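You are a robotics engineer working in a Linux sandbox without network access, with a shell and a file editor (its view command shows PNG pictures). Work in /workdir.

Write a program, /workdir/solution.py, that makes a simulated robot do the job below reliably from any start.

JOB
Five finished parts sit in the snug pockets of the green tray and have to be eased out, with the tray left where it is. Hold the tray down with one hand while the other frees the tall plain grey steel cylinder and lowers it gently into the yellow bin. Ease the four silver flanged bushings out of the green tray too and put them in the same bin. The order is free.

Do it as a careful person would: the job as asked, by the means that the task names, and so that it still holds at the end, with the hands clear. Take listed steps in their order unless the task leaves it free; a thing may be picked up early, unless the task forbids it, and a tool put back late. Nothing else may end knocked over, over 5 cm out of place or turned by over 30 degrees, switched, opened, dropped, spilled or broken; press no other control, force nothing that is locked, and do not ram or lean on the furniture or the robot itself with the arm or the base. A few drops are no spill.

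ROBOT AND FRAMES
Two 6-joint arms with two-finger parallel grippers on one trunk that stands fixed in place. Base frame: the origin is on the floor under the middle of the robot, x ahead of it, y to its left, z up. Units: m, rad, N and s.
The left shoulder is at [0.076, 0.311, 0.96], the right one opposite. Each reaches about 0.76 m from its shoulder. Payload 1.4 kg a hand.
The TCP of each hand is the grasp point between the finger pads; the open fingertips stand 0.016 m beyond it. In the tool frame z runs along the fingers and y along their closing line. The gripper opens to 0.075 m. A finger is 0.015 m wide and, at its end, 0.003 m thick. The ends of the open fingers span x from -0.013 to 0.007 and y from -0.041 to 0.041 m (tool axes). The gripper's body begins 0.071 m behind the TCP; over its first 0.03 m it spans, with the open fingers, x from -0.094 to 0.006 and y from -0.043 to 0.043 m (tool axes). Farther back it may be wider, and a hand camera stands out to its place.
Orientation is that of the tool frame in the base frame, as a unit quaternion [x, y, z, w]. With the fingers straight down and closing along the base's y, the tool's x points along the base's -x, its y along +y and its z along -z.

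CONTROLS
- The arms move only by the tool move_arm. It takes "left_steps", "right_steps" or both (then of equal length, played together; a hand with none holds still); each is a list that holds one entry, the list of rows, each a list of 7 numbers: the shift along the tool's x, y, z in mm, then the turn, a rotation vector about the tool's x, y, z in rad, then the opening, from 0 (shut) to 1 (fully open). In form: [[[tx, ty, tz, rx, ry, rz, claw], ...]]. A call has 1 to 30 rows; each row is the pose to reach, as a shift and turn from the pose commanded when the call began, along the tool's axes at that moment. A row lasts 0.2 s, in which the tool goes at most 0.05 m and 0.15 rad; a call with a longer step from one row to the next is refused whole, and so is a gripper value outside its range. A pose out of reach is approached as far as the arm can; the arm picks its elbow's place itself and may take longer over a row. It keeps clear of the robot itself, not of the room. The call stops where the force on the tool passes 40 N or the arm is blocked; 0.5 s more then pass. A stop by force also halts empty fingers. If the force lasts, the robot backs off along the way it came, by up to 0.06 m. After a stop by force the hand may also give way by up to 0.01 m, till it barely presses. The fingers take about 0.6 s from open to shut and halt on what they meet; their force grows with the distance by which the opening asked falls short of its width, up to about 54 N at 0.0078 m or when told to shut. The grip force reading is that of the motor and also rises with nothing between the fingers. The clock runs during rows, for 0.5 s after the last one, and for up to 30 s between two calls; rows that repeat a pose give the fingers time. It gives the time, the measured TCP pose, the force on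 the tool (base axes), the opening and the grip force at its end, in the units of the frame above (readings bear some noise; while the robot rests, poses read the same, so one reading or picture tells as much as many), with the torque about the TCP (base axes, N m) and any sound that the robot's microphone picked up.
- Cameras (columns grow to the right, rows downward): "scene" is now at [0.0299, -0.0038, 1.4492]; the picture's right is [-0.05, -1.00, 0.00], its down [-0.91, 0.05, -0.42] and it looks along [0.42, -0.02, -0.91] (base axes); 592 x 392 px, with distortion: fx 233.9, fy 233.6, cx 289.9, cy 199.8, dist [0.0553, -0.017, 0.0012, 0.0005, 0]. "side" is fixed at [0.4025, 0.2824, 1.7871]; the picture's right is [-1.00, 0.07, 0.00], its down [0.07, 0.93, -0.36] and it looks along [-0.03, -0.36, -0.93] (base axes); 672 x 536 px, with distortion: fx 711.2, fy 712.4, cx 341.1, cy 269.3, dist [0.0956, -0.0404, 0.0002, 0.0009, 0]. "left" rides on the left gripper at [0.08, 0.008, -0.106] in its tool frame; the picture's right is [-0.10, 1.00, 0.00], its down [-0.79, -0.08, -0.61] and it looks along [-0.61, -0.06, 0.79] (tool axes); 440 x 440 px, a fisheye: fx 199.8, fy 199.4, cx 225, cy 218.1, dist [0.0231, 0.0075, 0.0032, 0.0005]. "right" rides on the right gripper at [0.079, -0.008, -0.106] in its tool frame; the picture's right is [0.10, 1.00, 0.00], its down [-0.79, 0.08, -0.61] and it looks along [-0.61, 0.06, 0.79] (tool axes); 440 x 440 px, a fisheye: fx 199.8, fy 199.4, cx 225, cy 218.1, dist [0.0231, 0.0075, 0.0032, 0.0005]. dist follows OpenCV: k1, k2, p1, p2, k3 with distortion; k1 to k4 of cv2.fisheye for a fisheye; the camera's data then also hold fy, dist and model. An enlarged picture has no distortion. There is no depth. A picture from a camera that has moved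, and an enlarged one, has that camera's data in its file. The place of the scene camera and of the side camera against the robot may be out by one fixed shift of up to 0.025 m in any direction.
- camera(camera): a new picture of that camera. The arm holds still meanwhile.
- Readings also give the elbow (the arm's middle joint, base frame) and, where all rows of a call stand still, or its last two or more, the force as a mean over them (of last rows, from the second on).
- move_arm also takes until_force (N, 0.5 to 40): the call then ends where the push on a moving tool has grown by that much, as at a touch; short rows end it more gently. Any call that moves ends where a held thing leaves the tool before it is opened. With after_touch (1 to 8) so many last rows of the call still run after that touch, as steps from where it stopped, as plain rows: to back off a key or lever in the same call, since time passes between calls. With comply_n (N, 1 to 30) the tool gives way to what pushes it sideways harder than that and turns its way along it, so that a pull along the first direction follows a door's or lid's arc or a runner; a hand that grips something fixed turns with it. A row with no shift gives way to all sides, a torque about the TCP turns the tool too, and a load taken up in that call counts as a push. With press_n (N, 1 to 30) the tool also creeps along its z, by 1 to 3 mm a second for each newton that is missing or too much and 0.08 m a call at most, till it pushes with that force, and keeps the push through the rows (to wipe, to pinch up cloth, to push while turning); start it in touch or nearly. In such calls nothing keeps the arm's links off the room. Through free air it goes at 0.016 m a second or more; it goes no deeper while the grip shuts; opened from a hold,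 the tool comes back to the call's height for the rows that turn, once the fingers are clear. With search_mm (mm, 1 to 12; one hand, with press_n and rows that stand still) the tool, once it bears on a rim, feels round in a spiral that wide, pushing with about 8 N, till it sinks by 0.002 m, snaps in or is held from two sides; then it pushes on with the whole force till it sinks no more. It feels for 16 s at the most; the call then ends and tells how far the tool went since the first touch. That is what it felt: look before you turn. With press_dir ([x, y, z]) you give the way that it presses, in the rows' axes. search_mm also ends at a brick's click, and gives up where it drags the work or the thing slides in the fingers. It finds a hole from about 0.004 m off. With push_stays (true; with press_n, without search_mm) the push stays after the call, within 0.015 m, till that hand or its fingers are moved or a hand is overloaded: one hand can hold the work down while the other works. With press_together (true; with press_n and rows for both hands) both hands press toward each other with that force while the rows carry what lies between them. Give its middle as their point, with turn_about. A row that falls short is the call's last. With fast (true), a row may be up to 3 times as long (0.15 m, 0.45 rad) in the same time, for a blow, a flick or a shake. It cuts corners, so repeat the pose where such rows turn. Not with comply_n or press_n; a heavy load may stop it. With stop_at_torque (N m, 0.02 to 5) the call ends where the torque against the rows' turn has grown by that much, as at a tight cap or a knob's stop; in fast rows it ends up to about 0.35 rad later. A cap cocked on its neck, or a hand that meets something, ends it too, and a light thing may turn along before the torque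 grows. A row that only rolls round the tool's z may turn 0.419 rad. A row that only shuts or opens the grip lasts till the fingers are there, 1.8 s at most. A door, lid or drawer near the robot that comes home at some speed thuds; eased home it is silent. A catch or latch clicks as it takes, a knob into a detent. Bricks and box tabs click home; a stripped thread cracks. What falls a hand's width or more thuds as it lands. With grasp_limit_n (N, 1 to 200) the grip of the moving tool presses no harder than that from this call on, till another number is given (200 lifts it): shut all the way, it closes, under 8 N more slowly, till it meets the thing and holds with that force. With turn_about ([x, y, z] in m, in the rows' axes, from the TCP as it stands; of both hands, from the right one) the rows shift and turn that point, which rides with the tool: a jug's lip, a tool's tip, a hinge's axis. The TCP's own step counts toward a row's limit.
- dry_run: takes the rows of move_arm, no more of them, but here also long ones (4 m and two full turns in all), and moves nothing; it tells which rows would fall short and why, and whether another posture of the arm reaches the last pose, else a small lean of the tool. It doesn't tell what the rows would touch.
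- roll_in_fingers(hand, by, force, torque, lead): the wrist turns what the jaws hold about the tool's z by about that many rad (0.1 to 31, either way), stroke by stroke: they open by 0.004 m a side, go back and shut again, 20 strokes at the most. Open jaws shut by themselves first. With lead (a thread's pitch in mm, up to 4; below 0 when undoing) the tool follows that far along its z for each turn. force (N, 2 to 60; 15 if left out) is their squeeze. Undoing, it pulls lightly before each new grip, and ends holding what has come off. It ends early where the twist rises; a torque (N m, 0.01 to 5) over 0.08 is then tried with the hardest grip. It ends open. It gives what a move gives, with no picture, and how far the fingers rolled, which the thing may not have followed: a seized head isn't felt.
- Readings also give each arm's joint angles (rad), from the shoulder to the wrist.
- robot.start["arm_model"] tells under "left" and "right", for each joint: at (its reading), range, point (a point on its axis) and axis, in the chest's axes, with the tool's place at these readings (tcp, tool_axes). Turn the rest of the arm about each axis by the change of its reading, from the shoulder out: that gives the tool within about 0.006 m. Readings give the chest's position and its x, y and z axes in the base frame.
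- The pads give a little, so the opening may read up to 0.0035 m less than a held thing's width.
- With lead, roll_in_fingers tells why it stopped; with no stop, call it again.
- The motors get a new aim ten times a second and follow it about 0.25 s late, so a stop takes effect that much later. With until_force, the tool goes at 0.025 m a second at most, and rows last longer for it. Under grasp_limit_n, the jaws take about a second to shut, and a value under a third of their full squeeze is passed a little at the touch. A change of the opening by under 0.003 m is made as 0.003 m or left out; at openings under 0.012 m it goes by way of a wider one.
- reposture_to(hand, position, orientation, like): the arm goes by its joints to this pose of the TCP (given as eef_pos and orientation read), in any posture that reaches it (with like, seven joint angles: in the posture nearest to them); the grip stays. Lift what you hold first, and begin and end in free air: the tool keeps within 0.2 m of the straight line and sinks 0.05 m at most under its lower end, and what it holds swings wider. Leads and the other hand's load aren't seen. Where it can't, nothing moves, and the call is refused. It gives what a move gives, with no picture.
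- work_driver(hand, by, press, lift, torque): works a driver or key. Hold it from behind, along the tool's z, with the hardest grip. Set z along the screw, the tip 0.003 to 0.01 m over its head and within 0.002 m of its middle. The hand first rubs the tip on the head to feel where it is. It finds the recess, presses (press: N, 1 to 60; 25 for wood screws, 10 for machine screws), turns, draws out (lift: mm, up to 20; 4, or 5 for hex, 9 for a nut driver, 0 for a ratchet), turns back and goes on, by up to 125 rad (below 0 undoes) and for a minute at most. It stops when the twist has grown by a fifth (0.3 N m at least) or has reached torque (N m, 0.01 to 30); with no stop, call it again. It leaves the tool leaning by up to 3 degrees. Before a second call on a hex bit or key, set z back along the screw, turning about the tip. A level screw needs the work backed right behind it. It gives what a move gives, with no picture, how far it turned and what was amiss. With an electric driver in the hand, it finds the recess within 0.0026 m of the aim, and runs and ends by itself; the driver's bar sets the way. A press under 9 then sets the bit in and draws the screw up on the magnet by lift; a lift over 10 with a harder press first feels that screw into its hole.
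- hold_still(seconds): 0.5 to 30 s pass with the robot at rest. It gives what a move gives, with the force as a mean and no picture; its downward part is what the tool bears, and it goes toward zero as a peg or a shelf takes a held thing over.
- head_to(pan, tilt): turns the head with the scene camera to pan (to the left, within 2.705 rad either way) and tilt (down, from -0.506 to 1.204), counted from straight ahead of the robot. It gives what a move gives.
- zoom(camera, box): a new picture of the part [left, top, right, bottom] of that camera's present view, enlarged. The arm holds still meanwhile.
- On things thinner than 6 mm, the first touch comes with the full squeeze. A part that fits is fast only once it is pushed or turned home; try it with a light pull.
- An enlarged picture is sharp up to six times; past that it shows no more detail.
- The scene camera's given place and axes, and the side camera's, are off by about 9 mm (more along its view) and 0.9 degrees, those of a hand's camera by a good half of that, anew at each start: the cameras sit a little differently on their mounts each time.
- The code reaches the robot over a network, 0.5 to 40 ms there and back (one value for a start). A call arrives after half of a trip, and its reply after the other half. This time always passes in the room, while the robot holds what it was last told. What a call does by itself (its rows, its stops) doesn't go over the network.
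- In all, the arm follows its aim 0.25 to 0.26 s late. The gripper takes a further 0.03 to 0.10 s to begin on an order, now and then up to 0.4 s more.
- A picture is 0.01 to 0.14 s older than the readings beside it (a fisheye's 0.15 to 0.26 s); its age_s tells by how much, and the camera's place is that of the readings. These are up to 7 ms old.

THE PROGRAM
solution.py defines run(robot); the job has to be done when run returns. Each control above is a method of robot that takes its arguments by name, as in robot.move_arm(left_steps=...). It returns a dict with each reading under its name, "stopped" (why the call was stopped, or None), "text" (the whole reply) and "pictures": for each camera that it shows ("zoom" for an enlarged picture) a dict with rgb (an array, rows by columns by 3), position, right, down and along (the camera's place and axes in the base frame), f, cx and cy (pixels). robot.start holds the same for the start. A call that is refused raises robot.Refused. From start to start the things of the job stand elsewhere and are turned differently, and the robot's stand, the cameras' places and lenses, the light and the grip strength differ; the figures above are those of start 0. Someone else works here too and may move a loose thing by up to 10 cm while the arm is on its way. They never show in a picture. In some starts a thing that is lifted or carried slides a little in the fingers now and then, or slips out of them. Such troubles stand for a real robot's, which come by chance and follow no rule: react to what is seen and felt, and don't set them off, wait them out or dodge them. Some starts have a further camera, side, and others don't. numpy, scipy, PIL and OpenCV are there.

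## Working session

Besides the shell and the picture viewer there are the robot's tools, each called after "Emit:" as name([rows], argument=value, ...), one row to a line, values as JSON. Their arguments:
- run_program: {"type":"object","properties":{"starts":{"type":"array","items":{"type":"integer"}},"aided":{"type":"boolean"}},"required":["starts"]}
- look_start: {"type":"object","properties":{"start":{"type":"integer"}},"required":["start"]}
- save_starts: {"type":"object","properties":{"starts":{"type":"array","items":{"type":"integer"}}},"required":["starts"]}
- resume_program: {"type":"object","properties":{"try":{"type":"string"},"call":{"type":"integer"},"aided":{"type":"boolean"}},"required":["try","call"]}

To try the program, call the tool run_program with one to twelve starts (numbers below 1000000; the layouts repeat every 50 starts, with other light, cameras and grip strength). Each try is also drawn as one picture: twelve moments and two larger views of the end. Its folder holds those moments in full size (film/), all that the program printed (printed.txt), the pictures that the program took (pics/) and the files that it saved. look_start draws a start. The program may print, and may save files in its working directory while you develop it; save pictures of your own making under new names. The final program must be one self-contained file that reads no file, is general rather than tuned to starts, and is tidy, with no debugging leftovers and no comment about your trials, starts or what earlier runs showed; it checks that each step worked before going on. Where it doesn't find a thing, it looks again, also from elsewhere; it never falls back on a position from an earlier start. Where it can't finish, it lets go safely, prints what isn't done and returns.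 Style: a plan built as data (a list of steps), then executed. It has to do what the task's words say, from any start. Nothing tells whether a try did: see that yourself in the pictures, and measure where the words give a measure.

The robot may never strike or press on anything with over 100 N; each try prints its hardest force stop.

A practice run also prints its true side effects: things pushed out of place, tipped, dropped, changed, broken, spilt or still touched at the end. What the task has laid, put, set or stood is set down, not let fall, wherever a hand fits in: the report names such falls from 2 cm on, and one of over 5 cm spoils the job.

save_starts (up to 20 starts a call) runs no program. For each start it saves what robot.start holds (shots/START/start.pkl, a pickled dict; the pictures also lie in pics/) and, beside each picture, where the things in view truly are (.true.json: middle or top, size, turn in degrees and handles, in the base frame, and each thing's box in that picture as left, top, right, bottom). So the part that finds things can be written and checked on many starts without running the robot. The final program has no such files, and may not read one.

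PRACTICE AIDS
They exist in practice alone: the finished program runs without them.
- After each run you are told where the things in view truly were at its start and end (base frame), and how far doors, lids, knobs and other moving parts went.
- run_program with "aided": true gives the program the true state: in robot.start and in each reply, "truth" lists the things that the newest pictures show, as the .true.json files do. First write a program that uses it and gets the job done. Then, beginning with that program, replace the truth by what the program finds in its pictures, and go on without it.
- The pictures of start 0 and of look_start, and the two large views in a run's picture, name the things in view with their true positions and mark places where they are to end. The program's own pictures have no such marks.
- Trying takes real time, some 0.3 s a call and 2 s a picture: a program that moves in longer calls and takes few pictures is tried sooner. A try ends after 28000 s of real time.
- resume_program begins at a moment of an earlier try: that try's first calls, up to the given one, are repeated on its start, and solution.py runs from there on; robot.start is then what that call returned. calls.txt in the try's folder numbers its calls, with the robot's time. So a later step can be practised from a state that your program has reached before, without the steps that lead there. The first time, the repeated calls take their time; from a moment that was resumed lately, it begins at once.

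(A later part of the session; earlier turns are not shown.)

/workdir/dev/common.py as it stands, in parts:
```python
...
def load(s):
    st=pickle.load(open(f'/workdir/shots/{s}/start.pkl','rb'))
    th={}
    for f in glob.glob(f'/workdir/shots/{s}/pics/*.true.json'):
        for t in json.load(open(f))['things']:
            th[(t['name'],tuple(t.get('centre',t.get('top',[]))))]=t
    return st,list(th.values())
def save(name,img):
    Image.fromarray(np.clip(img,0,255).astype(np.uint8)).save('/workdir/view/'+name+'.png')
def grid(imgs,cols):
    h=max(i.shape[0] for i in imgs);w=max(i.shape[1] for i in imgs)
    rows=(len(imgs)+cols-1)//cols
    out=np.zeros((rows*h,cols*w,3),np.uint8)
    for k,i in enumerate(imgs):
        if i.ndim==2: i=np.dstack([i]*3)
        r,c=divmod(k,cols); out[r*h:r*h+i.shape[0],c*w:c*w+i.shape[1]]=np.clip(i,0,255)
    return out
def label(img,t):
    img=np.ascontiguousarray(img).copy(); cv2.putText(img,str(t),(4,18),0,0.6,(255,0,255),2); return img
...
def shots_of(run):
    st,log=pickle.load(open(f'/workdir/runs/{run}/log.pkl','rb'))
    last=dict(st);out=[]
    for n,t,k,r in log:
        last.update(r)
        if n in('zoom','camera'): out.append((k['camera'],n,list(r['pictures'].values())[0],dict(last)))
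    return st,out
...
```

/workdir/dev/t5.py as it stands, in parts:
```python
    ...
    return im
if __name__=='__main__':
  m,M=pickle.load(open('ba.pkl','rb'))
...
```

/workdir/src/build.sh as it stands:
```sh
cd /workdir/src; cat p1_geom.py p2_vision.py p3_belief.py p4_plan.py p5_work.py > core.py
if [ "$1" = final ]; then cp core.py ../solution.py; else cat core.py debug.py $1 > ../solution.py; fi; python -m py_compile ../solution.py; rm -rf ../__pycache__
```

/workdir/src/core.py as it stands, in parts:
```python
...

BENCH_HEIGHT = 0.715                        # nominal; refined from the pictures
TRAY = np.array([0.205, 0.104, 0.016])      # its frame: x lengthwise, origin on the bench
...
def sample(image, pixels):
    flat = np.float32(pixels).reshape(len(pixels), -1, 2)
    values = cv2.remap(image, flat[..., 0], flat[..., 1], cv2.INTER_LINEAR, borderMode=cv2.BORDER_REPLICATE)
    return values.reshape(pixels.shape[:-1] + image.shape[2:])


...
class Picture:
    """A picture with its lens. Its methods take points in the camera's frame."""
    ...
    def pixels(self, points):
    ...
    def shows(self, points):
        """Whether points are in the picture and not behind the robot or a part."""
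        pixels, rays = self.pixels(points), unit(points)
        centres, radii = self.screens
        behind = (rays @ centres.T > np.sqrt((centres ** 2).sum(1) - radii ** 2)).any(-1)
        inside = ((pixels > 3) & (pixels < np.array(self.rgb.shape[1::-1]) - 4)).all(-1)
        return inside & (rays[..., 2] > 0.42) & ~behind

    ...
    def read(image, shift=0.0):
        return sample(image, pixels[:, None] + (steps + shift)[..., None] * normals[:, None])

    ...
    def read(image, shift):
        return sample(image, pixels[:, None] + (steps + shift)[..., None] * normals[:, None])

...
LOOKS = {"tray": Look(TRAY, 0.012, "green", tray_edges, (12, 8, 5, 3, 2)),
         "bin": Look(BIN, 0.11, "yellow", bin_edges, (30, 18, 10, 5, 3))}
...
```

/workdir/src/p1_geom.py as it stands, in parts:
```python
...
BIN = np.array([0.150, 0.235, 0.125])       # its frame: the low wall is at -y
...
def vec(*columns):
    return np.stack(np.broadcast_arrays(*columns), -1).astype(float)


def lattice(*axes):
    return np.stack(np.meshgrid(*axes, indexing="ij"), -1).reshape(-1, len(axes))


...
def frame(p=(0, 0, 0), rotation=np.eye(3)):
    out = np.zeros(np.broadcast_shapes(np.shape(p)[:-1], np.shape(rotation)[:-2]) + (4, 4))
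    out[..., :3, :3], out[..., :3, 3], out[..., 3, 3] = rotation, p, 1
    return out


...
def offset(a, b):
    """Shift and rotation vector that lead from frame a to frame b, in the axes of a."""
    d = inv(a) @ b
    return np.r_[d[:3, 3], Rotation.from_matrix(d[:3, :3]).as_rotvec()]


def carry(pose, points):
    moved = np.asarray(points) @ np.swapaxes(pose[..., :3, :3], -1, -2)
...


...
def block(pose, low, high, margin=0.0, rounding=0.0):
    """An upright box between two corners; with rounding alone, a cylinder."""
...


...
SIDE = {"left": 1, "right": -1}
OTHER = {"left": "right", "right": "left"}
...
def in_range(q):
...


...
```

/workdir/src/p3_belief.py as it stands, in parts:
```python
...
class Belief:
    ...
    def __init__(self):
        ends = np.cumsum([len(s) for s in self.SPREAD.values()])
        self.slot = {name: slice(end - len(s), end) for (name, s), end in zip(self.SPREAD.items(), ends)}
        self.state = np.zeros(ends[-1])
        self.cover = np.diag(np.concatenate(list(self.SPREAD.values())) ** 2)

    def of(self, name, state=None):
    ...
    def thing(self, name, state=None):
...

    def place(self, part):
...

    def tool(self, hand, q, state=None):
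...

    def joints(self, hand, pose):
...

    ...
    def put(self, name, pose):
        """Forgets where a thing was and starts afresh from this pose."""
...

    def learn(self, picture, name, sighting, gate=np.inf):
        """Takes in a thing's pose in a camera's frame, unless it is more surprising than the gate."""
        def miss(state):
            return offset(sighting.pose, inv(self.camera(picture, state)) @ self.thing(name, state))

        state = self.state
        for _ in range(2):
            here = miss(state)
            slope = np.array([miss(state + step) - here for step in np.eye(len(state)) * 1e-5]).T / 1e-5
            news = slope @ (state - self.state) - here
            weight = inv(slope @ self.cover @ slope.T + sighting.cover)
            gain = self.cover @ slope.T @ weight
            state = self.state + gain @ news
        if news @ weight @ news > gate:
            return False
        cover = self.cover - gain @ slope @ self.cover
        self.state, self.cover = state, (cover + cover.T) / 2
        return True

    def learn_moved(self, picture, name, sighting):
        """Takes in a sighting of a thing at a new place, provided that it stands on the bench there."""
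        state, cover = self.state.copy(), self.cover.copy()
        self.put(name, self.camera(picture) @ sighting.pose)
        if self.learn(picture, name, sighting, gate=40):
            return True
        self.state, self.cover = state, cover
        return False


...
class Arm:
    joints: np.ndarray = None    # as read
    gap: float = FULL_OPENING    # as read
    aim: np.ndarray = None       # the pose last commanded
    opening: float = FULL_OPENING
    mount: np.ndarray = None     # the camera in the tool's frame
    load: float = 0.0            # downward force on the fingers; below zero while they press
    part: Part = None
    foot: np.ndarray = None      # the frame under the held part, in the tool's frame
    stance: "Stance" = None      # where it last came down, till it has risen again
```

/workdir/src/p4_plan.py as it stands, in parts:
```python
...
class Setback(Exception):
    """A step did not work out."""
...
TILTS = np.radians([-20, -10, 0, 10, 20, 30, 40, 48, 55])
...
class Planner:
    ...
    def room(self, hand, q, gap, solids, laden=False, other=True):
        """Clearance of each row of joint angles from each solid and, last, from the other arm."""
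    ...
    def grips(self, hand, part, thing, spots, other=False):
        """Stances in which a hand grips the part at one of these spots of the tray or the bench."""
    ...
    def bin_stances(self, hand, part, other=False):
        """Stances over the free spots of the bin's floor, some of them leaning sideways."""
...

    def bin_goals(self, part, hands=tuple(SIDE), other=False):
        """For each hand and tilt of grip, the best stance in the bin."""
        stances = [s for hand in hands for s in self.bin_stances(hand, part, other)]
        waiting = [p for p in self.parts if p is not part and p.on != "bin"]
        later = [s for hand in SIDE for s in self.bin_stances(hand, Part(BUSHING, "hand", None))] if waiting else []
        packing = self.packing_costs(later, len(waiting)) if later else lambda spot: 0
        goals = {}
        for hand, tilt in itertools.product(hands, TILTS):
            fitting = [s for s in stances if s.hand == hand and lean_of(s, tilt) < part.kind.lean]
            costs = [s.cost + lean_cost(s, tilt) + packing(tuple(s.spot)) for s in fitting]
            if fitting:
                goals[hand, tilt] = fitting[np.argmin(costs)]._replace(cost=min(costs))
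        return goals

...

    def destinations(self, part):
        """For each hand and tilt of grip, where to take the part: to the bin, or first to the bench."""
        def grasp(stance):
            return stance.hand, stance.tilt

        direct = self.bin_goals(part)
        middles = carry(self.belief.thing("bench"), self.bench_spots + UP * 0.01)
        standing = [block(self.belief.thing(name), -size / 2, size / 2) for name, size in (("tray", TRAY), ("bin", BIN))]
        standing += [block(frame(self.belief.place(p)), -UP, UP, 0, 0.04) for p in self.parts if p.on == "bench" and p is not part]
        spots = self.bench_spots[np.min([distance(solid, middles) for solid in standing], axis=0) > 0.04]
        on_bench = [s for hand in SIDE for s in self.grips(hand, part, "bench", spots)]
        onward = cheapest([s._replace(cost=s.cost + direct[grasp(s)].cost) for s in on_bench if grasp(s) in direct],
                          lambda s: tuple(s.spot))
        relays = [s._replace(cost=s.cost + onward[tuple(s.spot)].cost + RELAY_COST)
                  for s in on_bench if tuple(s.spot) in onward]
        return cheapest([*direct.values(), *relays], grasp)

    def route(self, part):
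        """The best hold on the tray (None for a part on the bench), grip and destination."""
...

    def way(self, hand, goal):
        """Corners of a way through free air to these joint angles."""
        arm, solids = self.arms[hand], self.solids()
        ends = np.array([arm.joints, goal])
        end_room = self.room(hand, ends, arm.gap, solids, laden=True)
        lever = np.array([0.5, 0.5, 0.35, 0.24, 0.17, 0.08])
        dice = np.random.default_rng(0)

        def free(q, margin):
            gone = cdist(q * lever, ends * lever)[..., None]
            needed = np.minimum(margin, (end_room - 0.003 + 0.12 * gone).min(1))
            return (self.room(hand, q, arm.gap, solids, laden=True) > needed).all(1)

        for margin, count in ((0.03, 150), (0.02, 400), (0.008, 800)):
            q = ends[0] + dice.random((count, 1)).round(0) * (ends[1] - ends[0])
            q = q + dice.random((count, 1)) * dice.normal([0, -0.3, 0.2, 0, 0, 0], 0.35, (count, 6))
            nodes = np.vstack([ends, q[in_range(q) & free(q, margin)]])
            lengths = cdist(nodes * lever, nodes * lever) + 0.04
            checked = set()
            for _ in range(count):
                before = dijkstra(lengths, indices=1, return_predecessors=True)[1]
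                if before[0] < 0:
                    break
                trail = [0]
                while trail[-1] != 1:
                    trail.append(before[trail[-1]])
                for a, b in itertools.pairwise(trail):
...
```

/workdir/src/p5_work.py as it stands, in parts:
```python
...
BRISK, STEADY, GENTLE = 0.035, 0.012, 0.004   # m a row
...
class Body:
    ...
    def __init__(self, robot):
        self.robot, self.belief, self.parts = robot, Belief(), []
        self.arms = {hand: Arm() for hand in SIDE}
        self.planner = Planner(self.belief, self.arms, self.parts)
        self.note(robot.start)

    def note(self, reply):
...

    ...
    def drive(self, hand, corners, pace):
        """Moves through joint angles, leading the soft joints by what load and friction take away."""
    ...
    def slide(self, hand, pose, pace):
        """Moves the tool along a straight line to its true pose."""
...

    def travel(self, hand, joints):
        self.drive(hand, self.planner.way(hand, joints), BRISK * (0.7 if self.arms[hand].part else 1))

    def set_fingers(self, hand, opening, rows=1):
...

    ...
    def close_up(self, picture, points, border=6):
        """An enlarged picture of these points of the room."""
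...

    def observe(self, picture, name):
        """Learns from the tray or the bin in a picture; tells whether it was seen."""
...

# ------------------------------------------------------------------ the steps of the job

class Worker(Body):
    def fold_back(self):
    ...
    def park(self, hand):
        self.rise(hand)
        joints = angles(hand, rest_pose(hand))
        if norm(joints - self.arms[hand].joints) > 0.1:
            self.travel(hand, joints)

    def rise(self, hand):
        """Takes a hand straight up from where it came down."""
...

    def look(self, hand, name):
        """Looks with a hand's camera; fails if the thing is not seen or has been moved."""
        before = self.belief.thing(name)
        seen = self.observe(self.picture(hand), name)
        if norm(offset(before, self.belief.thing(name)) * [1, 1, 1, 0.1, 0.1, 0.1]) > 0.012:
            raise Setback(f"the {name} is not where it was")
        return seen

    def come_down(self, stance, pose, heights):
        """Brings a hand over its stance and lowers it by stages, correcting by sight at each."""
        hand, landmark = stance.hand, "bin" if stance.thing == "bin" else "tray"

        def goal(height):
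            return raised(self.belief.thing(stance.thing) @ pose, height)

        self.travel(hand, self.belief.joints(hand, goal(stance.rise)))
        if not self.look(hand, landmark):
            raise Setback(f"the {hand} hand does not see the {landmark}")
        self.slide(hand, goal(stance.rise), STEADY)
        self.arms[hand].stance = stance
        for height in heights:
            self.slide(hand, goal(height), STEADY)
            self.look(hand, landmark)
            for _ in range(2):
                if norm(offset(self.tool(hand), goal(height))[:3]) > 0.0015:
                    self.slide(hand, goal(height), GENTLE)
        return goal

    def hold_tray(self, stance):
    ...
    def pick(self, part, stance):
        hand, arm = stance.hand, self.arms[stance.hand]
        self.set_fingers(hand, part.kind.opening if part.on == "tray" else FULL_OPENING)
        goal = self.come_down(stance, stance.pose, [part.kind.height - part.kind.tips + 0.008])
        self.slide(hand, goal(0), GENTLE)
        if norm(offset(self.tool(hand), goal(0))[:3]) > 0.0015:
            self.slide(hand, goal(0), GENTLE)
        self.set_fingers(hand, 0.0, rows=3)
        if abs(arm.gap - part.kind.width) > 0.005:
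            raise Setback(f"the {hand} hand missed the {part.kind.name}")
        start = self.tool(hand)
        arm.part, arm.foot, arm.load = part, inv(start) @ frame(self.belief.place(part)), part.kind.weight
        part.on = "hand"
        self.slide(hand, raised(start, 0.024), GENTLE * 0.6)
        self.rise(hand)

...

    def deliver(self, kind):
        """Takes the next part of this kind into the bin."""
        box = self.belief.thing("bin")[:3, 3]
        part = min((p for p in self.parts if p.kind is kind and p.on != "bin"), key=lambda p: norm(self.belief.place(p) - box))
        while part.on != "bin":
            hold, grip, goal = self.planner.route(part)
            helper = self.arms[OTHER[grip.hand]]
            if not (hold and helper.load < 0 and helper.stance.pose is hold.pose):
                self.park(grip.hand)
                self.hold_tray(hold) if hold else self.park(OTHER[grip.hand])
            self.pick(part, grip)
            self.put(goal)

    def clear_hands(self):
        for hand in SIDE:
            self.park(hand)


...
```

```bash
cd /workdir/runs; cat 015*/dbg.txt | sed -n 8,130p
```

```text
 11    learn scene tray True 176 0.89 news [-12.5   5.4  -9.8] left [-3.7  1.  -1.7] thing [4.6 9.3 0.5]
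 12    learn scene bin True 101 0.73 news [-3.  12.9  2.2] left [-11.7   5.2  -1.4] thing [  4.  -11.4  -0.2]
 13  travel left t 13.9 err [-0.8 -1.1 -0.3] gap 0.075
 15    learn left tray True 129 0.65 news [ -7.5 -16.9   1.2] left [ 0.6  0.  -0.2] thing [-11.8   2.9   0.6]
 16  travel left t 18.4 err [-0.3 -1.   1.3] gap 0.075
 17    learn left bin True 87 0.83 news [-4.2  2.7 -0.2] left [-3.1  0.4  1.6] thing [ 0.4  3.3 -0.8]
 19  travel left t 26.8 err [-0.1 -0.5  0.1] gap 0.075
 20  travel right t 30.8 err [-0.7  0.4  0.2] gap 0.075
 22    learn right bin True 83 0.97 news [-6.5 -6.7  2.2] left [ 2.4 -1.   0.6] thing [-9.2 -1.4 -1.2]
 23  travel right t 35.3 err [-0.6  0.6  0.7] gap 0.075
 24    learn right tray True 151 0.76 news [ 1.6 -1.5 -0. ] left [ 1.3 -1.1  1.1] thing [-0.7 -1.3 -0.4]
 25  travel right t 42.0 err [-0.3  0.3  0.9] gap 0.075
 25 ROUTE steel cylinder tray | left tray [75.8 25.2  4. ] tilt 25 side -19 cost 2.3 | right tray [-75.8  25.2   4. ] tilt 10 side 0 cost 0.2 | right bin [-35.   25.8   4. ] tilt 10 side 0 cost 0.9 4.6s
 27  travel left t 52.5 err [-1.5  0.7 -1.2] gap 0.0
 28    learn left tray True 125 0.85 news [ 4.4 -4.8  2.3] left [ 0.3 -0.1 -0.3] thing [ 0.7 -1.5 -0.3]
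 29   slide left z 79.6 err [-0.7 -0.3 -1.1] defl [-3.  8. -6.  2.  4. -5.] F [-3.0, 2.0, 0.8] gap 0.0
 30   slide left z 39.6 err [-1.7  0.7 -0.7] defl [ 1. 12. -0.  0.  1.  1.] F [0.1, 0.7, 2.1] gap 0.0
 31    learn left tray True 118 0.91 news [-0.7 -0.   0.2] left [ 0.  -0.1 -0. ] thing [-0.1  0.   0. ]
 32   slide left z 39.6 err [-1.2 -0.  -1.5] defl [-2.  7. -8.  6.  7. -1.] F [-3.0, 1.5, 1.4] gap 0.0
 33   slide left z 39.6 err [ 1.7 -0.3  0.7] defl [ -2. -12.   1.  -2.   2.  -4.] F [2.2, -1.4, -2.2] gap 0.0
 34   slide left z 19.6 err [-1.6  0.6  1.7] defl [  0.  19.   5. -16.  -3.   0.] F [-0.7, 0.3, 5.2] gap 0.0
 35   slide left z 18.6 err [-2.3  1.   1.6] defl [-0. 45. 12. 13. 16.  7.] F [-3.9, 0.8, 10.9] gap 0.0
 37  travel right t 68.4 err [ 0.8 -0.   1.1] gap 0.06
 38    TRUTH ('par', (0.441, -0.191, 0.777), 73.0, 0)
 38    TRUTH ('fla', (0.453, 0.105, 0.732), None, 0)
 38    TRUTH ('fla', (0.453, 0.054, 0.732), None, 0)
 38    TRUTH ('fla', (0.453, 0.155, 0.732), None, 0)
 38    learn right tray True 115 0.83 news [ 3.  -0.7  0.5] left [0.4 0.  0.4] thing [-0.3 -0.5  0.1]
 39   slide right z 116.0 err [ 0.6 -0.9 -3. ] defl [ -3. -17.   6.  -0.   8.   3.] F [3.8, 3.2, -0.8] gap 0.06
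 40   slide right z 89.0 err [-1.6 -0.5 -2.7] defl [ 0. 10. -3.  4.  4. -2.] F [0.8, 0.2, 1.7] gap 0.06
 41    learn right tray True 89 0.79 news [1.9 0.  0.5] left [ 0.3 -0.   0.1] thing [-0.1 -0.3  0.3]
 42   slide right z 89.0 err [-1.1 -0.3 -0.7] defl [ -5. -13.  -7.   1.   4.  -7.] F [-0.4, 1.0, -1.4] gap 0.06
 43   slide right z 51.0 err [-1.4 -0.3 -0.5] defl [-1. 11.  4. -5. -2. -3.] F [-0.4, 0.0, 1.5] gap 0.06
 44   slide right z 51.0 err [ 0.1 -0.2  0.4] defl [-4.  9. -9. -2. -2. -5.] F [-3.4, -1.6, 1.6] gap 0.06
 46   slide right z 75.2 err [ 0.2  0.8 -4. ] defl [  1. -59. -32.   4.   5.   5.] F [-2.3, -0.7, -9.4] gap 0.044
 47   slide right z 116.0 err [ 0.7  1.1 -3.9] defl [ -1. -61. -29.   0.  12.   2.] F [-1.4, -0.4, -11.2] gap 0.044
 49  travel right t 91.1 err [2.4 1.  0.1] gap 0.044
 50    TRUTH ('poc', (0.428, 0.079, 0.723), -90.0, 0)
 50    TRUTH ('ste', (0.362, -0.293, 0.886), None, 0)
 50    TRUTH ('fla', (0.403, 0.104, 0.732), None, 0)
 50    TRUTH ('fla', (0.453, 0.104, 0.732), None, 0)
 50    TRUTH ('fla', (0.454, 0.155, 0.732), None, 0)
 50    learn right bin False 67 0.87 news [-92.   19.9   3.6] left [-92.   19.9   3.6] thing [0. 0. 0.]
 50    learn right bin True 67 0.87 news [ 2.2 -4.6  3.6] left [ 0.2 -1.4  1.4] thing [-6.3 -0.9 -0.3]
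 50 SETBACK the bin is not where it was
 50 Traceback (most recent call last):
  File "solution.py", line 1233, in run
    try: _run(robot)
         ~~~~^^^^^^^
  File "solution.py", line 1177, in run
    step.action(worker, *step.arguments)
    ~~~~~~~~~~~^^^^^^^^^^^^^^^^^^^^^^^^^
  File "solution.py", line 1155, in deliver
    self.put(goal)
    ~~~~~~~~^^^^^^
  File "solution.py", line 1131, in put
    goal = self.come_down(stance, pose, [0.08, 0.025] if stance.thing == "bin" else [0.025])
  File "solution.py", line 1087, in come_down
    if not self.look(hand, landmark):
           ~~~~~~~~~^^^^^^^^^^^^^^^^
  File "solution.py", line 1076, in look
    raise Setback(f"the {name} is not where it was")
<run_path>.Setback: the bin is not where it was
```

```bash
cd /workdir/src; python - <<'E'
s=open('p4_plan.py').read()
s=s.replace('''            nodes = np.vstack([ends, q[in_range(q) & free(q, margin)]])
            lengths = cdist(nodes * lever, nodes * lever) + 0.04
''','''            q = np.vstack([q, *above])
            nodes = np.vstack([ends, q[in_range(q) & free(q, margin)]])
            low = self.low_near_bin(hand, nodes)
            lengths = cdist(nodes * lever, nodes * lever) * (1 + 2 * (low | low[:, None])) + 0.04
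''')
s=s.replace('''        dice = np.random.default_rng(0)
''','''        dice = np.random.default_rng(0)
        back, up = lattice([0, 0.03, 0.07], [0.04, 0.08, 0.12]).T
        above = [self.belief.joints(hand, frame(vec(-back * np.cos(q[0]), -back * np.sin(q[0]), up)) @ self.belief.tool(hand, q))
                 for q in ends]
''')
s=s.replace('''    def way(self''','''    def low_near_bin(self, hand, q):
        """Whether the arm would be where the bin could stand if someone shifted it."""
        zone = block(self.belief.thing("bin"), BIN * [-0.5, -0.5, 0], BIN * [0.5, 0.5, 0.98], rounding=0.11)
        return self.room(hand, q, self.arms[hand].gap, [zone], laden=True, other=False)[:, 0] < 0

    def way(self''')
s=s.replace('''    def destinations(self, part):
        """For each hand and tilt of grip, where to take the part: to the bin, or first to the bench."""
''','''    def destinations(self, part, busy=None):
        """For each hand and tilt of grip, where to take the part: to the bin, or first to the bench.

        The busy hand, which has the part already, keeps clear of the other arm as that now stands.
        """
''').replace("direct = self.bin_goals(part)","direct = self.bin_goals(part, busy)").replace('self.grips(hand, part, "bench", spots)]','self.grips(hand, part, "bench", spots, hand == busy)]')
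s=s.replace("def bin_goals(self, part, hands=tuple(SIDE), other=False):","def bin_goals(self, part, busy):").replace("for hand in hands for s in self.bin_stances(hand, part, other)]","for hand in SIDE for s in self.bin_stances(hand, part, hand == busy)]").replace("itertools.product(hands, TILTS)","itertools.product(SIDE, TILTS)")
open('p4_plan.py','w').write(s)

s=open('p3_belief.py').read()
s=s.replace("    stance: \"Stance\" = None ","    tilt: float = 0.0            # of its grip on that part\n    stance: \"Stance\" = None ")
s=s.replace("        self.state = np.zeros(ends[-1])\n","        self.state = np.zeros(ends[-1])\n        self.moved = set()\n")
s=s.replace("""gate=40):
            return True""","""gate=40):
            self.moved.add(name)
            return True""")
open('p3_belief.py','w').write(s)

s=open('p5_work.py').read()
s=s.replace('''        self.drive(hand, self.planner.way(hand, joints), BRISK * (0.7 if self.arms[hand].part else 1))
''','''        """Goes through free air, and looks round before it dips below the bin's rim."""
        arm = self.arms[hand]
        corners = self.planner.way(hand, joints)
        dips = np.flatnonzero(np.diff(1 * self.planner.low_near_bin(hand, np.vstack([arm.joints, corners]))) > 0)
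        for number, leg in enumerate(np.split(corners, dips)):
            if number:
                self.watch()
            if len(leg):
                self.drive(hand, leg, BRISK * (0.7 if arm.part else 1))
''')
s=s.replace('''

# ------------------------------------------------------------------ the steps''','''
    def look(self, camera, *names):
        """Looks for these things; gives the names of those seen, and fails if one has been moved."""
        if camera == "scene":
            around = [carry(self.belief.thing(name), lattice([-0.17, 0.17], [-0.17, 0.17], [0.03])) for name in names]
            picture = self.close_up(self.overview, np.vstack(around))
        else:
            picture = self.picture(camera)
        self.belief.moved.clear()
        seen = {name for name in names if self.observe(picture, name)}
        if self.belief.moved:
            raise Setback(f"the {self.belief.moved.pop()} has been moved")
        return seen

    def watch(self):
        """Makes sure, by whichever camera sees them, that tray and bin still stand where they did."""
        unseen = {"tray", "bin"}
        for camera in ("scene", *SIDE):
            if "bin" in unseen:
                unseen -= self.look(camera, *sorted(unseen, reverse=True))


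# ------------------------------------------------------------------ the steps''')
s=s.replace("        self.note(robot.start)\n","        self.overview = None\n        self.note(robot.start)\n")
a=s.index("    def look(self, hand, name)");b=s.index("    def come_down")
s=s[:a]+s[b:]
s=s.replace('''        if not self.look(hand, landmark):
''','''        self.watch()
        if not self.look(hand, landmark):
''')
s=s.replace('''            for _ in range(2):
                if norm(offset(self.tool(hand), goal(height))[:3]) > 0.0015:
                    self.slide(hand, goal(height), GENTLE)
''','''            if norm((self.tool(hand) - goal(height))[:2, 3]) > 0.002:
                self.slide(hand, goal(height), GENTLE)
''')
s=s.replace('''        part.on = "hand"
''','''        part.on, arm.tilt = "hand", stance.tilt
''')
a=s.index("    def deliver");b=s.index("    def clear_hands")
s=s[:a]+'''    def take(self, part):
        """Picks a part up; from the tray, while the other hand holds that down."""
        self.watch()
        hold, grip, _ = self.planner.route(part)
        helper = self.arms[OTHER[grip.hand]]
        if not (hold and helper.load < 0 and helper.stance.pose is hold.pose):
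            if hold:
                self.park(grip.hand)
                self.hold_tray(hold)
            else:
                self.park(OTHER[grip.hand])
        self.pick(part, grip)

    def set_down(self, part):
        """Puts the part in hand into the bin, or on the bench if it cannot get there in this grip."""
        hand = next(hand for hand, arm in self.arms.items() if arm.part is part)
        self.watch()
        goal = self.planner.destinations(part, hand).get((hand, self.arms[hand].tilt))
        if not goal:
            self.park(OTHER[hand])
            raise Setback(f"there is no room to set the {part.kind.name} down")
        self.put(goal)

    def deliver(self, kind):
        """Takes the next part of this kind into the bin."""
        box = self.belief.thing("bin")[:3, 3]
        part = min((p for p in self.parts if p.kind is kind and p.on != "bin"),
                   key=lambda p: norm(self.belief.place(p) - box) if p.on == "tray" else 0)
        while part.on != "bin":
            {"tray": self.take, "bench": self.take, "hand": self.set_down}[part.on](part)

    def recover(self):
        """Lifts every hand that was on its way down."""
        for hand, arm in self.arms.items():
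            if arm.part and arm.gap < 0.01:
                self.picture("scene"); self.picture(hand); raise RuntimeError("slip")
            if arm.load >= 0:
                self.rise(hand)

'''+s[b:]
s=s.replace('''        self.set_fingers(hand, part.kind.opening if part.on''','''        self.rise(hand)
        self.set_fingers(hand, part.kind.opening if part.on''')
s=s.replace('''        step.action(worker, *step.arguments)
''','''        for _ in range(5):
            try:
                worker.recover()
                step.action(worker, *step.arguments)
                break
            except Setback as setback:
                print(f"{step.title}: {setback}")
        else:
            return
''')
open('p5_work.py','w').write(s)
E
bash build.sh
```

```text
(no output)
```

Emit:
run_program(starts=[1,0], aided=true)

```text
start 1: the program ran to its end; ended at 136 s after 80 calls; force stops 0; side effects: pack tray is still touched; picture: runs/016_start1/film.png
truly, at the start (base frame, m): pocket tray middle [0.427, 0.08, 0.723], turned -90.0 degrees; steel blank middle [0.402, 0.004, 0.749], turned -90.0 degrees; parts bin middle [0.396, -0.267, 0.777], turned 73.0 degrees; flanged bushing middle [0.402, 0.105, 0.732], turned -90.0 degrees; flanged bushing middle [0.452, 0.105, 0.732], turned -90.0 degrees; flanged bushing middle [0.452, 0.055, 0.732], turned -90.0 degrees; flanged bushing middle [0.452, 0.156, 0.732], turned -90.0 degrees; reject tray middle [0.564, 0.42, 0.735], turned -90.0 degrees
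truly, at the end (base frame, m): pocket tray middle [0.429, 0.078, 0.723], turned -90.0 degrees; steel blank middle [0.366, -0.29, 0.749], turned -30.0 degrees; parts bin middle [0.396, -0.267, 0.777], turned 73.0 degrees; flanged bushing middle [0.404, 0.104, 0.732], turned -90.0 degrees; flanged bushing middle [0.455, 0.103, 0.732], turned -90.0 degrees; flanged bushing middle [0.454, 0.053, 0.732], turned -90.0 degrees; flanged bushing middle [0.455, 0.154, 0.732], turned -90.0 degrees; marker pen middle [0.707, -0.06, 0.724], turned -82.0 degrees; reject tray middle [0.564, 0.42, 0.735], turned -90.0 degrees; hex key middle [0.767, -0.08, 0.717], turned -102.0 degrees; bench scale middle [0.675, -0.31, 0.724], turned -90.0 degrees; bench scale tare button middle [0.589, -0.365, 0.734], slid to -0.0 (shut 0.0, open 0.002)
truly, parts that move: bench scale tare button slides from 0 (shut) to 2 (open) mm: -0 at the start, -0 to -0 on the way, -0 at the end; gauge lifting lever turns from 0 (shut) to 60 (open) degrees: 0 at the start, 0 to 0 on the way, 0 at the end
^^^^^^^^^^^^^^^^^^^^^^^^^^^^^^^^^^^^^^^^^^
  File "solution.py", line 305, in fit_edges
    edges = find_edges(pose @ nudge(x), span)
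  File "solution.py", line 363, in bin_edges
    contrast = norm(read(picture.rgb, -0.8) - read(picture.rgb, 0.8), axis=-1)
                    ~~~~^^^^^^^^^^^^^^^^^^^
  File "solution.py", line 361, in read
    return sample(image, pixels[:, None] + (steps + shift)[..., None] * normals[:, None])
  File "solution.py", line 210, in sample
    flat = np.float32(pixels).reshape(len(pixels), -1, 2)
ValueError: cannot reshape array of size 0 into shape (0,newaxis,2)

start 0: the program ran to its end; ended at 61 s after 98 calls; force stops 0; side effects: none; picture: runs/016_start0/film.png
truly, at the start (base frame, m): pocket tray middle [0.485, 0.08, 0.723], turned -90.0 degrees; steel blank middle [0.46, 0.004, 0.749], turned -90.0 degrees; parts bin middle [0.461, -0.185, 0.777], turned -27.0 degrees; flanged bushing middle [0.46, 0.105, 0.732], turned -90.0 degrees; flanged bushing middle [0.51, 0.105, 0.732], turned -90.0 degrees; flanged bushing middle [0.51, 0.055, 0.732], turned -90.0 degrees; flanged bushing middle [0.51, 0.156, 0.732], turned -90.0 degrees
truly, at the end (base frame, m): pocket tray middle [0.485, 0.08, 0.723], turned -90.0 degrees; steel blank middle [0.46, 0.004, 0.749], turned -90.0 degrees; parts bin middle [0.461, -0.185, 0.777], turned -27.0 degrees; flanged bushing middle [0.46, 0.105, 0.732], turned -90.0 degrees; flanged bushing middle [0.51, 0.105, 0.732], turned -90.0 degrees; flanged bushing middle [0.51, 0.055, 0.732], turned -90.0 degrees; flanged bushing middle [0.51, 0.156, 0.732], turned -90.0 degrees
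find the tray and the bin: the tray and the bin are not both in sight
find the tray and the bin: the tray and the bin are not both in sight
find the tray and the bin: the tray and the bin are not both in sight
find the tray and the bin: the tray and the bin are not both in sight
find the tray and the bin: the tray and the bin are not both in sight
```

```bash
cd /workdir/runs; cat 016*1/dbg.txt | sed -n 40,130p | cut -c1-190
```

```text
 41    learn right tray True 101 0.74 news [-4.6 -6.3 -5.8] left [-1.  -0.7 -0.4] thing [-0.3  0.1  0.2]
 42   slide right z 116.0 err [-1.2 -0.5 -2.3] defl [ -5. -14.   2.  -1.   3.  -6.] F [3.8, 5.2, -0.7] gap 0.06
 43   slide right z 89.0 err [ 0.3  0.6 -0.2] defl [ -2.   6.  16. -11.  -0.  -4.] F [0.4, -0.4, 1.6] gap 0.06
 44    learn right tray True 98 0.84 news [1.3 0.6 0.5] left [ 0.  -0.2  0.2] thing [-0.1 -0.1  0.1]
 45   slide right z 89.0 err [ 0.2 -0.1 -1.1] defl [ -4. -14.   8.  -3.  -4.  -3.] F [-0.4, 0.4, -0.6] gap 0.06
 46   slide right z 51.0 err [-0.6  0.1  0.3] defl [-0. 13.  4. -3. -2.  3.] F [0.3, 0.1, 2.5] gap 0.06
 48   slide right z 75.0 err [-0.   0.2 -5.2] defl [ -0. -62. -32.   3.  12.   3.] F [-0.2, 0.2, -9.6] gap 0.0442
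 49   slide right z 116.0 err [ 0.3  1.1 -3.4] defl [ -1. -59. -30.   0.  13.   1.] F [0.5, 0.2, -9.7] gap 0.0442
 50    learn scene tray True 120 0.98 news [-21.2  -3.6  -8. ] left [-21.6  -3.4  -8. ] thing [ 0.  -0.2  0. ]
 50    NOT SEEN scene bin
 51    TRUTH ('poc', (0.428, 0.079, 0.723), -90.0, 0)
 51    TRUTH ('ste', (0.401, 0.003, 0.807), None, 0)
 51    TRUTH ('fla', (0.403, 0.105, 0.732), None, 0)
 51    TRUTH ('fla', (0.453, 0.104, 0.732), None, 0)
 51    NOT SEEN left bin
 52    learn right bin True 45 0.94 news [ -6.4  21.9 -14.9] left [ -8.5  17.5 -16.6] thing [-0.  -0.2 -0.1]
 54  travel right t 94.5 err [ 2.2  0.4 -0.4] gap 0.0442
 55    learn scene tray True 171 0.99 news [-16.1   2.5 -11.7] left [-16.7   2.1 -10.9] thing [ 0.1 -0.4  0.1]
 55    learn scene bin True 74 0.72 news [-25.8  10.2  -9.3] left [-23.9   9.9  -8.6] thing [-0.1 -0.   0.1]
 56    TRUTH ('ste', (0.365, -0.299, 0.887), None, 1)
 56    TRUTH ('fla', (0.403, 0.104, 0.732), None, 0)
 56    TRUTH ('fla', (0.454, 0.104, 0.732), None, 0)
 56    TRUTH ('fla', (0.454, 0.155, 0.732), None, 0)
 56    learn right bin True 72 0.73 news [-8.3  2.  -7.8] left [-2.4  4.4 -3. ] thing [-0.4  0.2  0.9]
 57   slide right z 196.0 err [ 1.8  0.3 -0.9] defl [  6. -40. -31.   1.   0.   4.] F [0.8, -1.5, -9.3] gap 0.0442
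 58   slide right z 131.0 err [ 1.8 -0.1 -0.6] defl [  4. -11. -22.   2.  -6.  -1.] F [0.6, -1.3, -5.9] gap 0.0442
 59    TRUTH ('ste', (0.365, -0.294, 0.828), None, 2)
 59    learn right bin True 69 0.64 news [-3.9 -1.  -0.5] left [-0.9  0.3 -0.4] thing [0.5 0.1 0.2]
 60   slide right z 131.0 err [ 0.6  1.  -1.7] defl [  3. -17. -33.   4.  -8.   7.] F [-3.2, -0.8, -6.8] gap 0.0442
 61   slide right z 76.0 err [ 1.5 -0.2 -0.9] defl [  0. -19. -10.  -7.  -6.   4.] F [0.0, -0.7, -6.0] gap 0.0442
 62    TRUTH ('ste', (0.364, -0.29, 0.773), None, 1)
 62    TRUTH ('fla', (0.453, 0.053, 0.732), None, 0)
 62    TRUTH ('fla', (0.454, 0.154, 0.732), None, 0)
 62    learn right bin True 68 0.65 news [ 0.2 -0.1 -0.1] left [ 0.   0.3 -0.1] thing [ 0.1 -0.1  0.1]
 63   slide right z 63.0 err [ 3.   0.5 -0.2] defl [ -1. -15. -11.  -0.   0.  -4.] F [0.5, -0.8, -5.1] gap 0.0442
 64   slide right z 55.0 err [ 1.  -0.3 -0.9] defl [  0. -16. -13.  -2.  -2.   2.] F [0.0, 0.2, -5.8] gap 0.0442
 65   slide right z 51.0 err [3.  0.3 0.2] defl [  4. -14. -17.  -1.  -4.   3.] F [-3.7, -0.5, -8.1] gap 0.0442
 66   slide right z 47.0 err [2.9 0.1 3.7] defl [ -0.  -3.  -7. -16.  -1.  -1.] F [-1.2, -1.1, -1.7] gap 0.0442
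 67   slide right z 43.0 err [2.9 0.3 7.1] defl [ -1.   9.  -5. -27.   1.   2.] F [-2.1, -0.5, 3.8] gap 0.0442
 68   slide right z 50.1 err [-0.1 -0.2  0.2] defl [ 1. -1.  3. -5. -0. -2.] F [0.1, -0.4, 0.8] gap 0.0442
 70   slide right z 196.0 err [-0.3  0.2  0.1] defl [ -0. -12.  -5.   1.  -1.  -2.] F [0.9, 0.0, -1.5] gap 0.0602
 71    learn scene tray True 171 0.99 news [-9.1 -3.  -5.8] left [-9.9 -2.7 -5.6] thing [ 0.  -0.3  0.1]
 71    learn scene bin True 73 0.72 news [-23.2   6.5  -5.2] left [-21.6   6.4  -4.8] thing [-0.1 -0.1  0. ]
 71 ROUTE flanged bushing tray | left tray [75.8 25.2  4. ] tilt 25 side -19 cost 0.3 | right tray [-25.2 -25.2   4. ] tilt 48 side 0 cost 2.6 | right bin [-35.  -77.5   4. ] tilt 48 side -1
 74    learn scene tray True 171 0.99 news [-12.7  -6.1  -2.4] left [-13.2  -5.8  -2.3] thing [-0.1 -0.1  0. ]
 74    learn scene bin False 41 0.77 news [ 14.1 -20.2  44.9] left [ 14.1 -20.2  44.9] thing [0. 0. 0.]
 74    learn scene bin False 41 0.77 news [  5.5 -32.5  44.9] left [  5.5 -32.5  44.9] thing [0. 0. 0.]
 74    NOT SEEN scene bin
 75    TRUTH ('poc', (0.429, 0.078, 0.723), -90.0, 0)
 75    TRUTH ('ste', (0.366, -0.29, 0.749), None, 0)
 75    TRUTH ('fla', (0.404, 0.104, 0.732), None, 0)
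 75    TRUTH ('fla', (0.455, 0.103, 0.732), None, 0)
 75    TRUTH ('fla', (0.454, 0.053, 0.732), None, 0)
 75    TRUTH ('fla', (0.455, 0.154, 0.732), None, 0)
 75    NOT SEEN left bin
 76    NOT SEEN right bin
 77  travel right t 135.0 err [-0.3 -1.4 -0.1] gap 0.0371
 78    learn scene tray True 154 0.97 news [-10.5  -5.3  -1.6] left [-10.8  -5.2  -1.5] thing [-0.  -0.1  0. ]
 78    NOT SEEN scene bin
 79    NOT SEEN left bin
 80 Traceback (most recent call last):
  File "solution.py", line 1305, in run
    try: _run(robot)
         ~~~~^^^^^^^
  File "solution.py", line 1244, in run
    step.action(worker, *step.arguments)
    ~~~~~~~~~~~^^^^^^^^^^^^^^^^^^^^^^^^^
  File "solution.py", line 1211, in deliver
    {"tray": self.take, "bench": self.take, "hand": self.set_down}[part.on](part)
    ~~~~~~~~~~~~~~~~~~~~~~~~~~~~~~~~~~~~~~~~~~~~~~~~~~~~~~~~~~~~~~~~~~~~~~~^^^^^^
  File "solution.py", line 1193, in take
    self.pick(part, grip)
    ~~~~~~~~~^^^^^^^^^^^^
  File "solution.py", line 1151, in pick
    goal = self.come_down(stance, stance.pose, [part.kind.height - part.kind.tips + 0.008])
  File "solution.py", line 1124, in come_down
    self.watch()
    ~~~~~~~~~~^^
  File "solution.py", line 1027, in watch
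    unseen -= self.look(camera, *sorted(unseen, reverse=True))
              ~~~~~~~~~^^^^^^^^^^^^^^^^^^^^^^^^^^^^^^^^^^^^^^^
  File "solution.py", line 1017, in look
    seen = {name for name in names if self.observe(picture, name)}
                                      ~~~~~~~~~~~~^^^^^^^^^^^^^^^
  File "solution.py", line 1259, in <lambda>
    old = getattr(cls, name); setattr(cls, name, lambda self, *a, **k: f(old, self, *a, **k))
                                                                       ~^^^^^^^^^^^^^^^^^^^^
  File "solution.py", line 1287, in _
    e = s.expected(picture, name); ok = old(s, picture, name, *a, **k)
                                        ~~~^^^^^^^^^^^^^^^^^^^^^^^^^^^
  File "solution.py", line 1002, in observe
```

```bash
cd /workdir/dev; cat > v.py <<'E'
# usage: v.py RUN filter-expression [cols] : overlays of observe() calls
from common import *
import sys,time
exec(open('../src/core.py').read())
np.set_printoptions(precision=1,suppress=True,linewidth=200)
def draw(pic,name,CT,S=1):
    im=cv2.resize(pic.data['rgb'],None,fx=S,fy=S,interpolation=cv2.INTER_CUBIC)
    e=LOOKS[name].edges(pic,CT,3)[0]; u=pic.pixels(carry(CT,e.points)); m=((u-e.targets)*e.normals).sum(1); v=pic.shows(carry(CT,e.points))
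    for a,w,mm,vv in zip(u.clip(-999,9999),e.weights,m,v): cv2.circle(im,tuple(int(x) for x in ((a+.5)*S-.5)*16),18,(0,0,255) if not vv else (0,255,255) if w>.3 and abs(mm)<.9 else (255,0,0),-1,cv2.LINE_AA,4)
    return im
def runlog(run):
    d=glob.glob(f'/workdir/runs/{run}')[0]
    return pickle.load(open(d+'/log.pkl','rb'))[1],pickle.load(open(d+'/seen.pkl','rb'))
def pic_of(calls,n,screens=None):
    c,_,k,r=calls[n-1]; p=Picture(k['camera'],list(r['pictures'].values())[0])
    if screens is not None: p.screens=screens
    return p
if __name__=='__main__':
    calls,seen=runlog(sys.argv[1]); ims=[]
    for e in seen:
        p=pic_of(calls,e['call'],e['screens'])
        if eval(sys.argv[2],dict(e,cam=p.camera)):
            try: im=draw(p,e['name'],e['after'])
            except Exception: im=p.data['rgb']
            ims.append(label(im,f"{e['call']} {p.camera} {e['ok']}"))
    save('a',grid(ims[:12],int(sys.argv[3]) if len(sys.argv)>3 else 4))
E
grep -v TRUTH ../runs/016_start0/dbg.txt | head -8; python - <<'E'
from v import *
calls,seen=runlog('016_start0'); ims=[label(pic_of(calls,n).data['rgb'],n) for n in(10,11,12)]
calls,seen=runlog('016_start1')
for e in seen:
    if e['call'] in(50,55,59,62,74,78) and e['name']=='bin': ims.append(label(draw(pic_of(calls,e['call'],e['screens']),'bin',e['after']),e['call']))
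save('a',grid(ims,3))
E
```

```text
 11    learn scene tray True 178 0.90 news [ 1.  -3.1  1.9] left [ 0.2 -0.3  0.3] thing [-2.8 -0.9 -0.1]
 12    learn scene bin False 90 0.71 news [61.  -7.  42.9] left [61.  -7.  42.9] thing [0. 0. 0.]
 21    learn scene tray True 176 0.89 news [ 0.7 -2.4  2. ] left [ 0.5 -0.7  0.8] thing [-1.6 -0.3 -0. ]
 25    learn scene tray True 180 0.91 news [-1.5 -1.1 -1.2] left [-0.6 -0.3  0. ] thing [-2.7  0.6  0. ]
 26    learn scene bin False 92 0.74 news [ 50.2 -10.6  34.8] left [ 50.2 -10.6  34.8] thing [0. 0. 0.]
 26 SETBACK the tray and the bin are not both in sight
 29    learn scene tray True 175 0.88 news [1.4 0.2 1.5] left [0.8 0.  0.2] thing [-1.6 -0.9  0. ]
 30    learn scene bin False 91 0.72 news [58.3 -9.8 40.4] left [58.3 -9.8 40.4] thing [0. 0. 0.]
```

View /workdir/view/a.png

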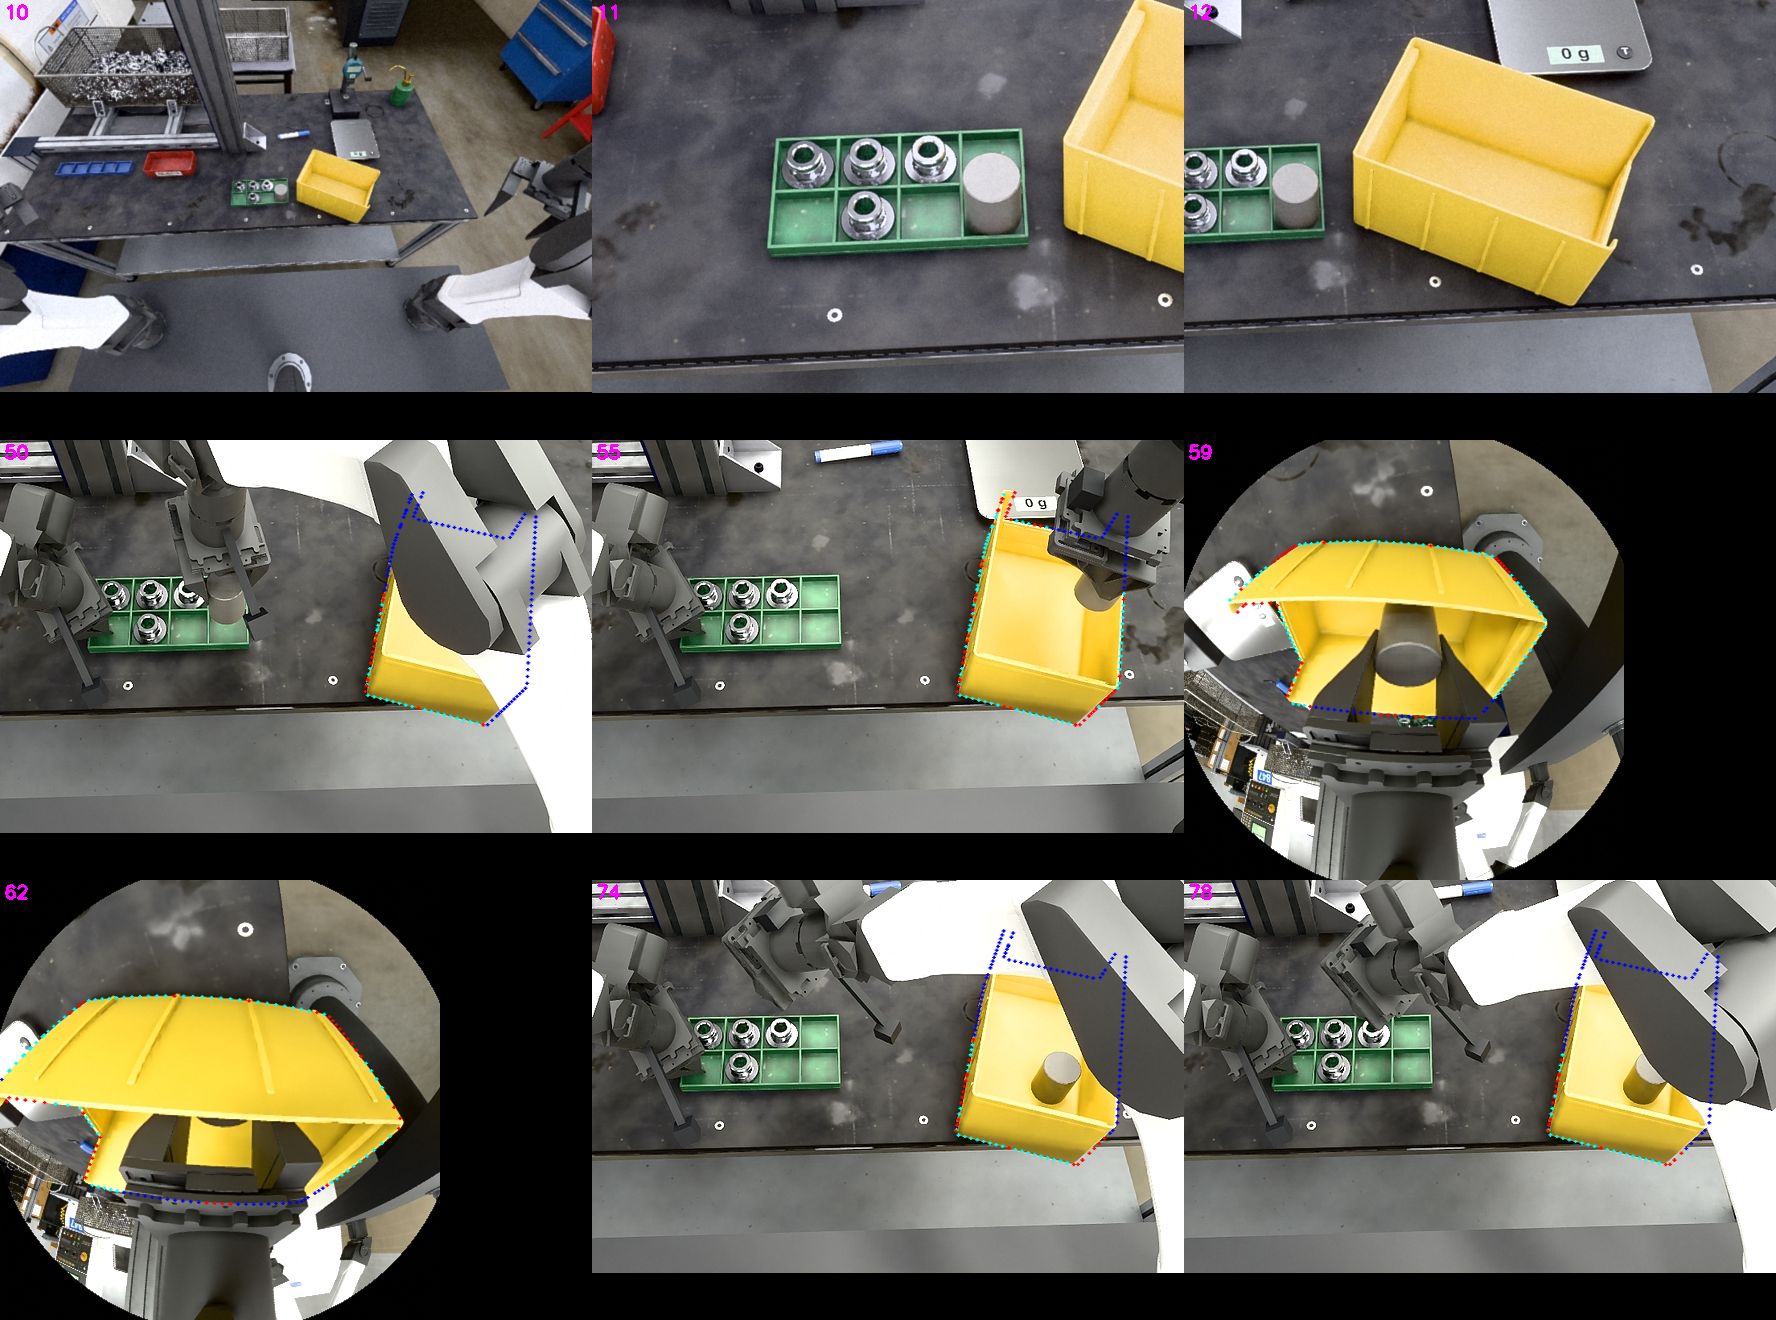

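```bash
cd /workdir/dev; python - <<'E'
from v import *
calls,seen=runlog('016_start1'); ims=[]
for e in seen:
    if e['call'] in(62,59) and e['name']=='bin':
        p=pic_of(calls,e['call']); ys=np.arange(-130,130,.25)/1000; zs=np.arange(135,-10,-.25)/1000
        sx=np.sign(inv(e['after'])[0,3]); print(inv(e['after'])[:3,3]*1000)
        G=np.stack(np.broadcast_arrays(sx*.075,ys[None],zs[:,None]),-1)
        im=sample(p.rgb,p.pixels(carry(e['after'],G))).astype(np.uint8).copy()
        for y in range(-120,121,20): cv2.line(im,((y+130)*4,0),((y+130)*4,30),(255,0,255)); cv2.putText(im,str(y),((y+130)*4,20),0,.4,(255,0,255))
        for z in range(0,126,25): cv2.line(im,(0,(135-z)*4),(1040,(135-z)*4),(255,0,255))
        ims.append(im)
save('a',grid(ims[1:],1))
E
```

```text
[-138.9   18.1  223.9]
[-134.7   18.1  169.8]
```

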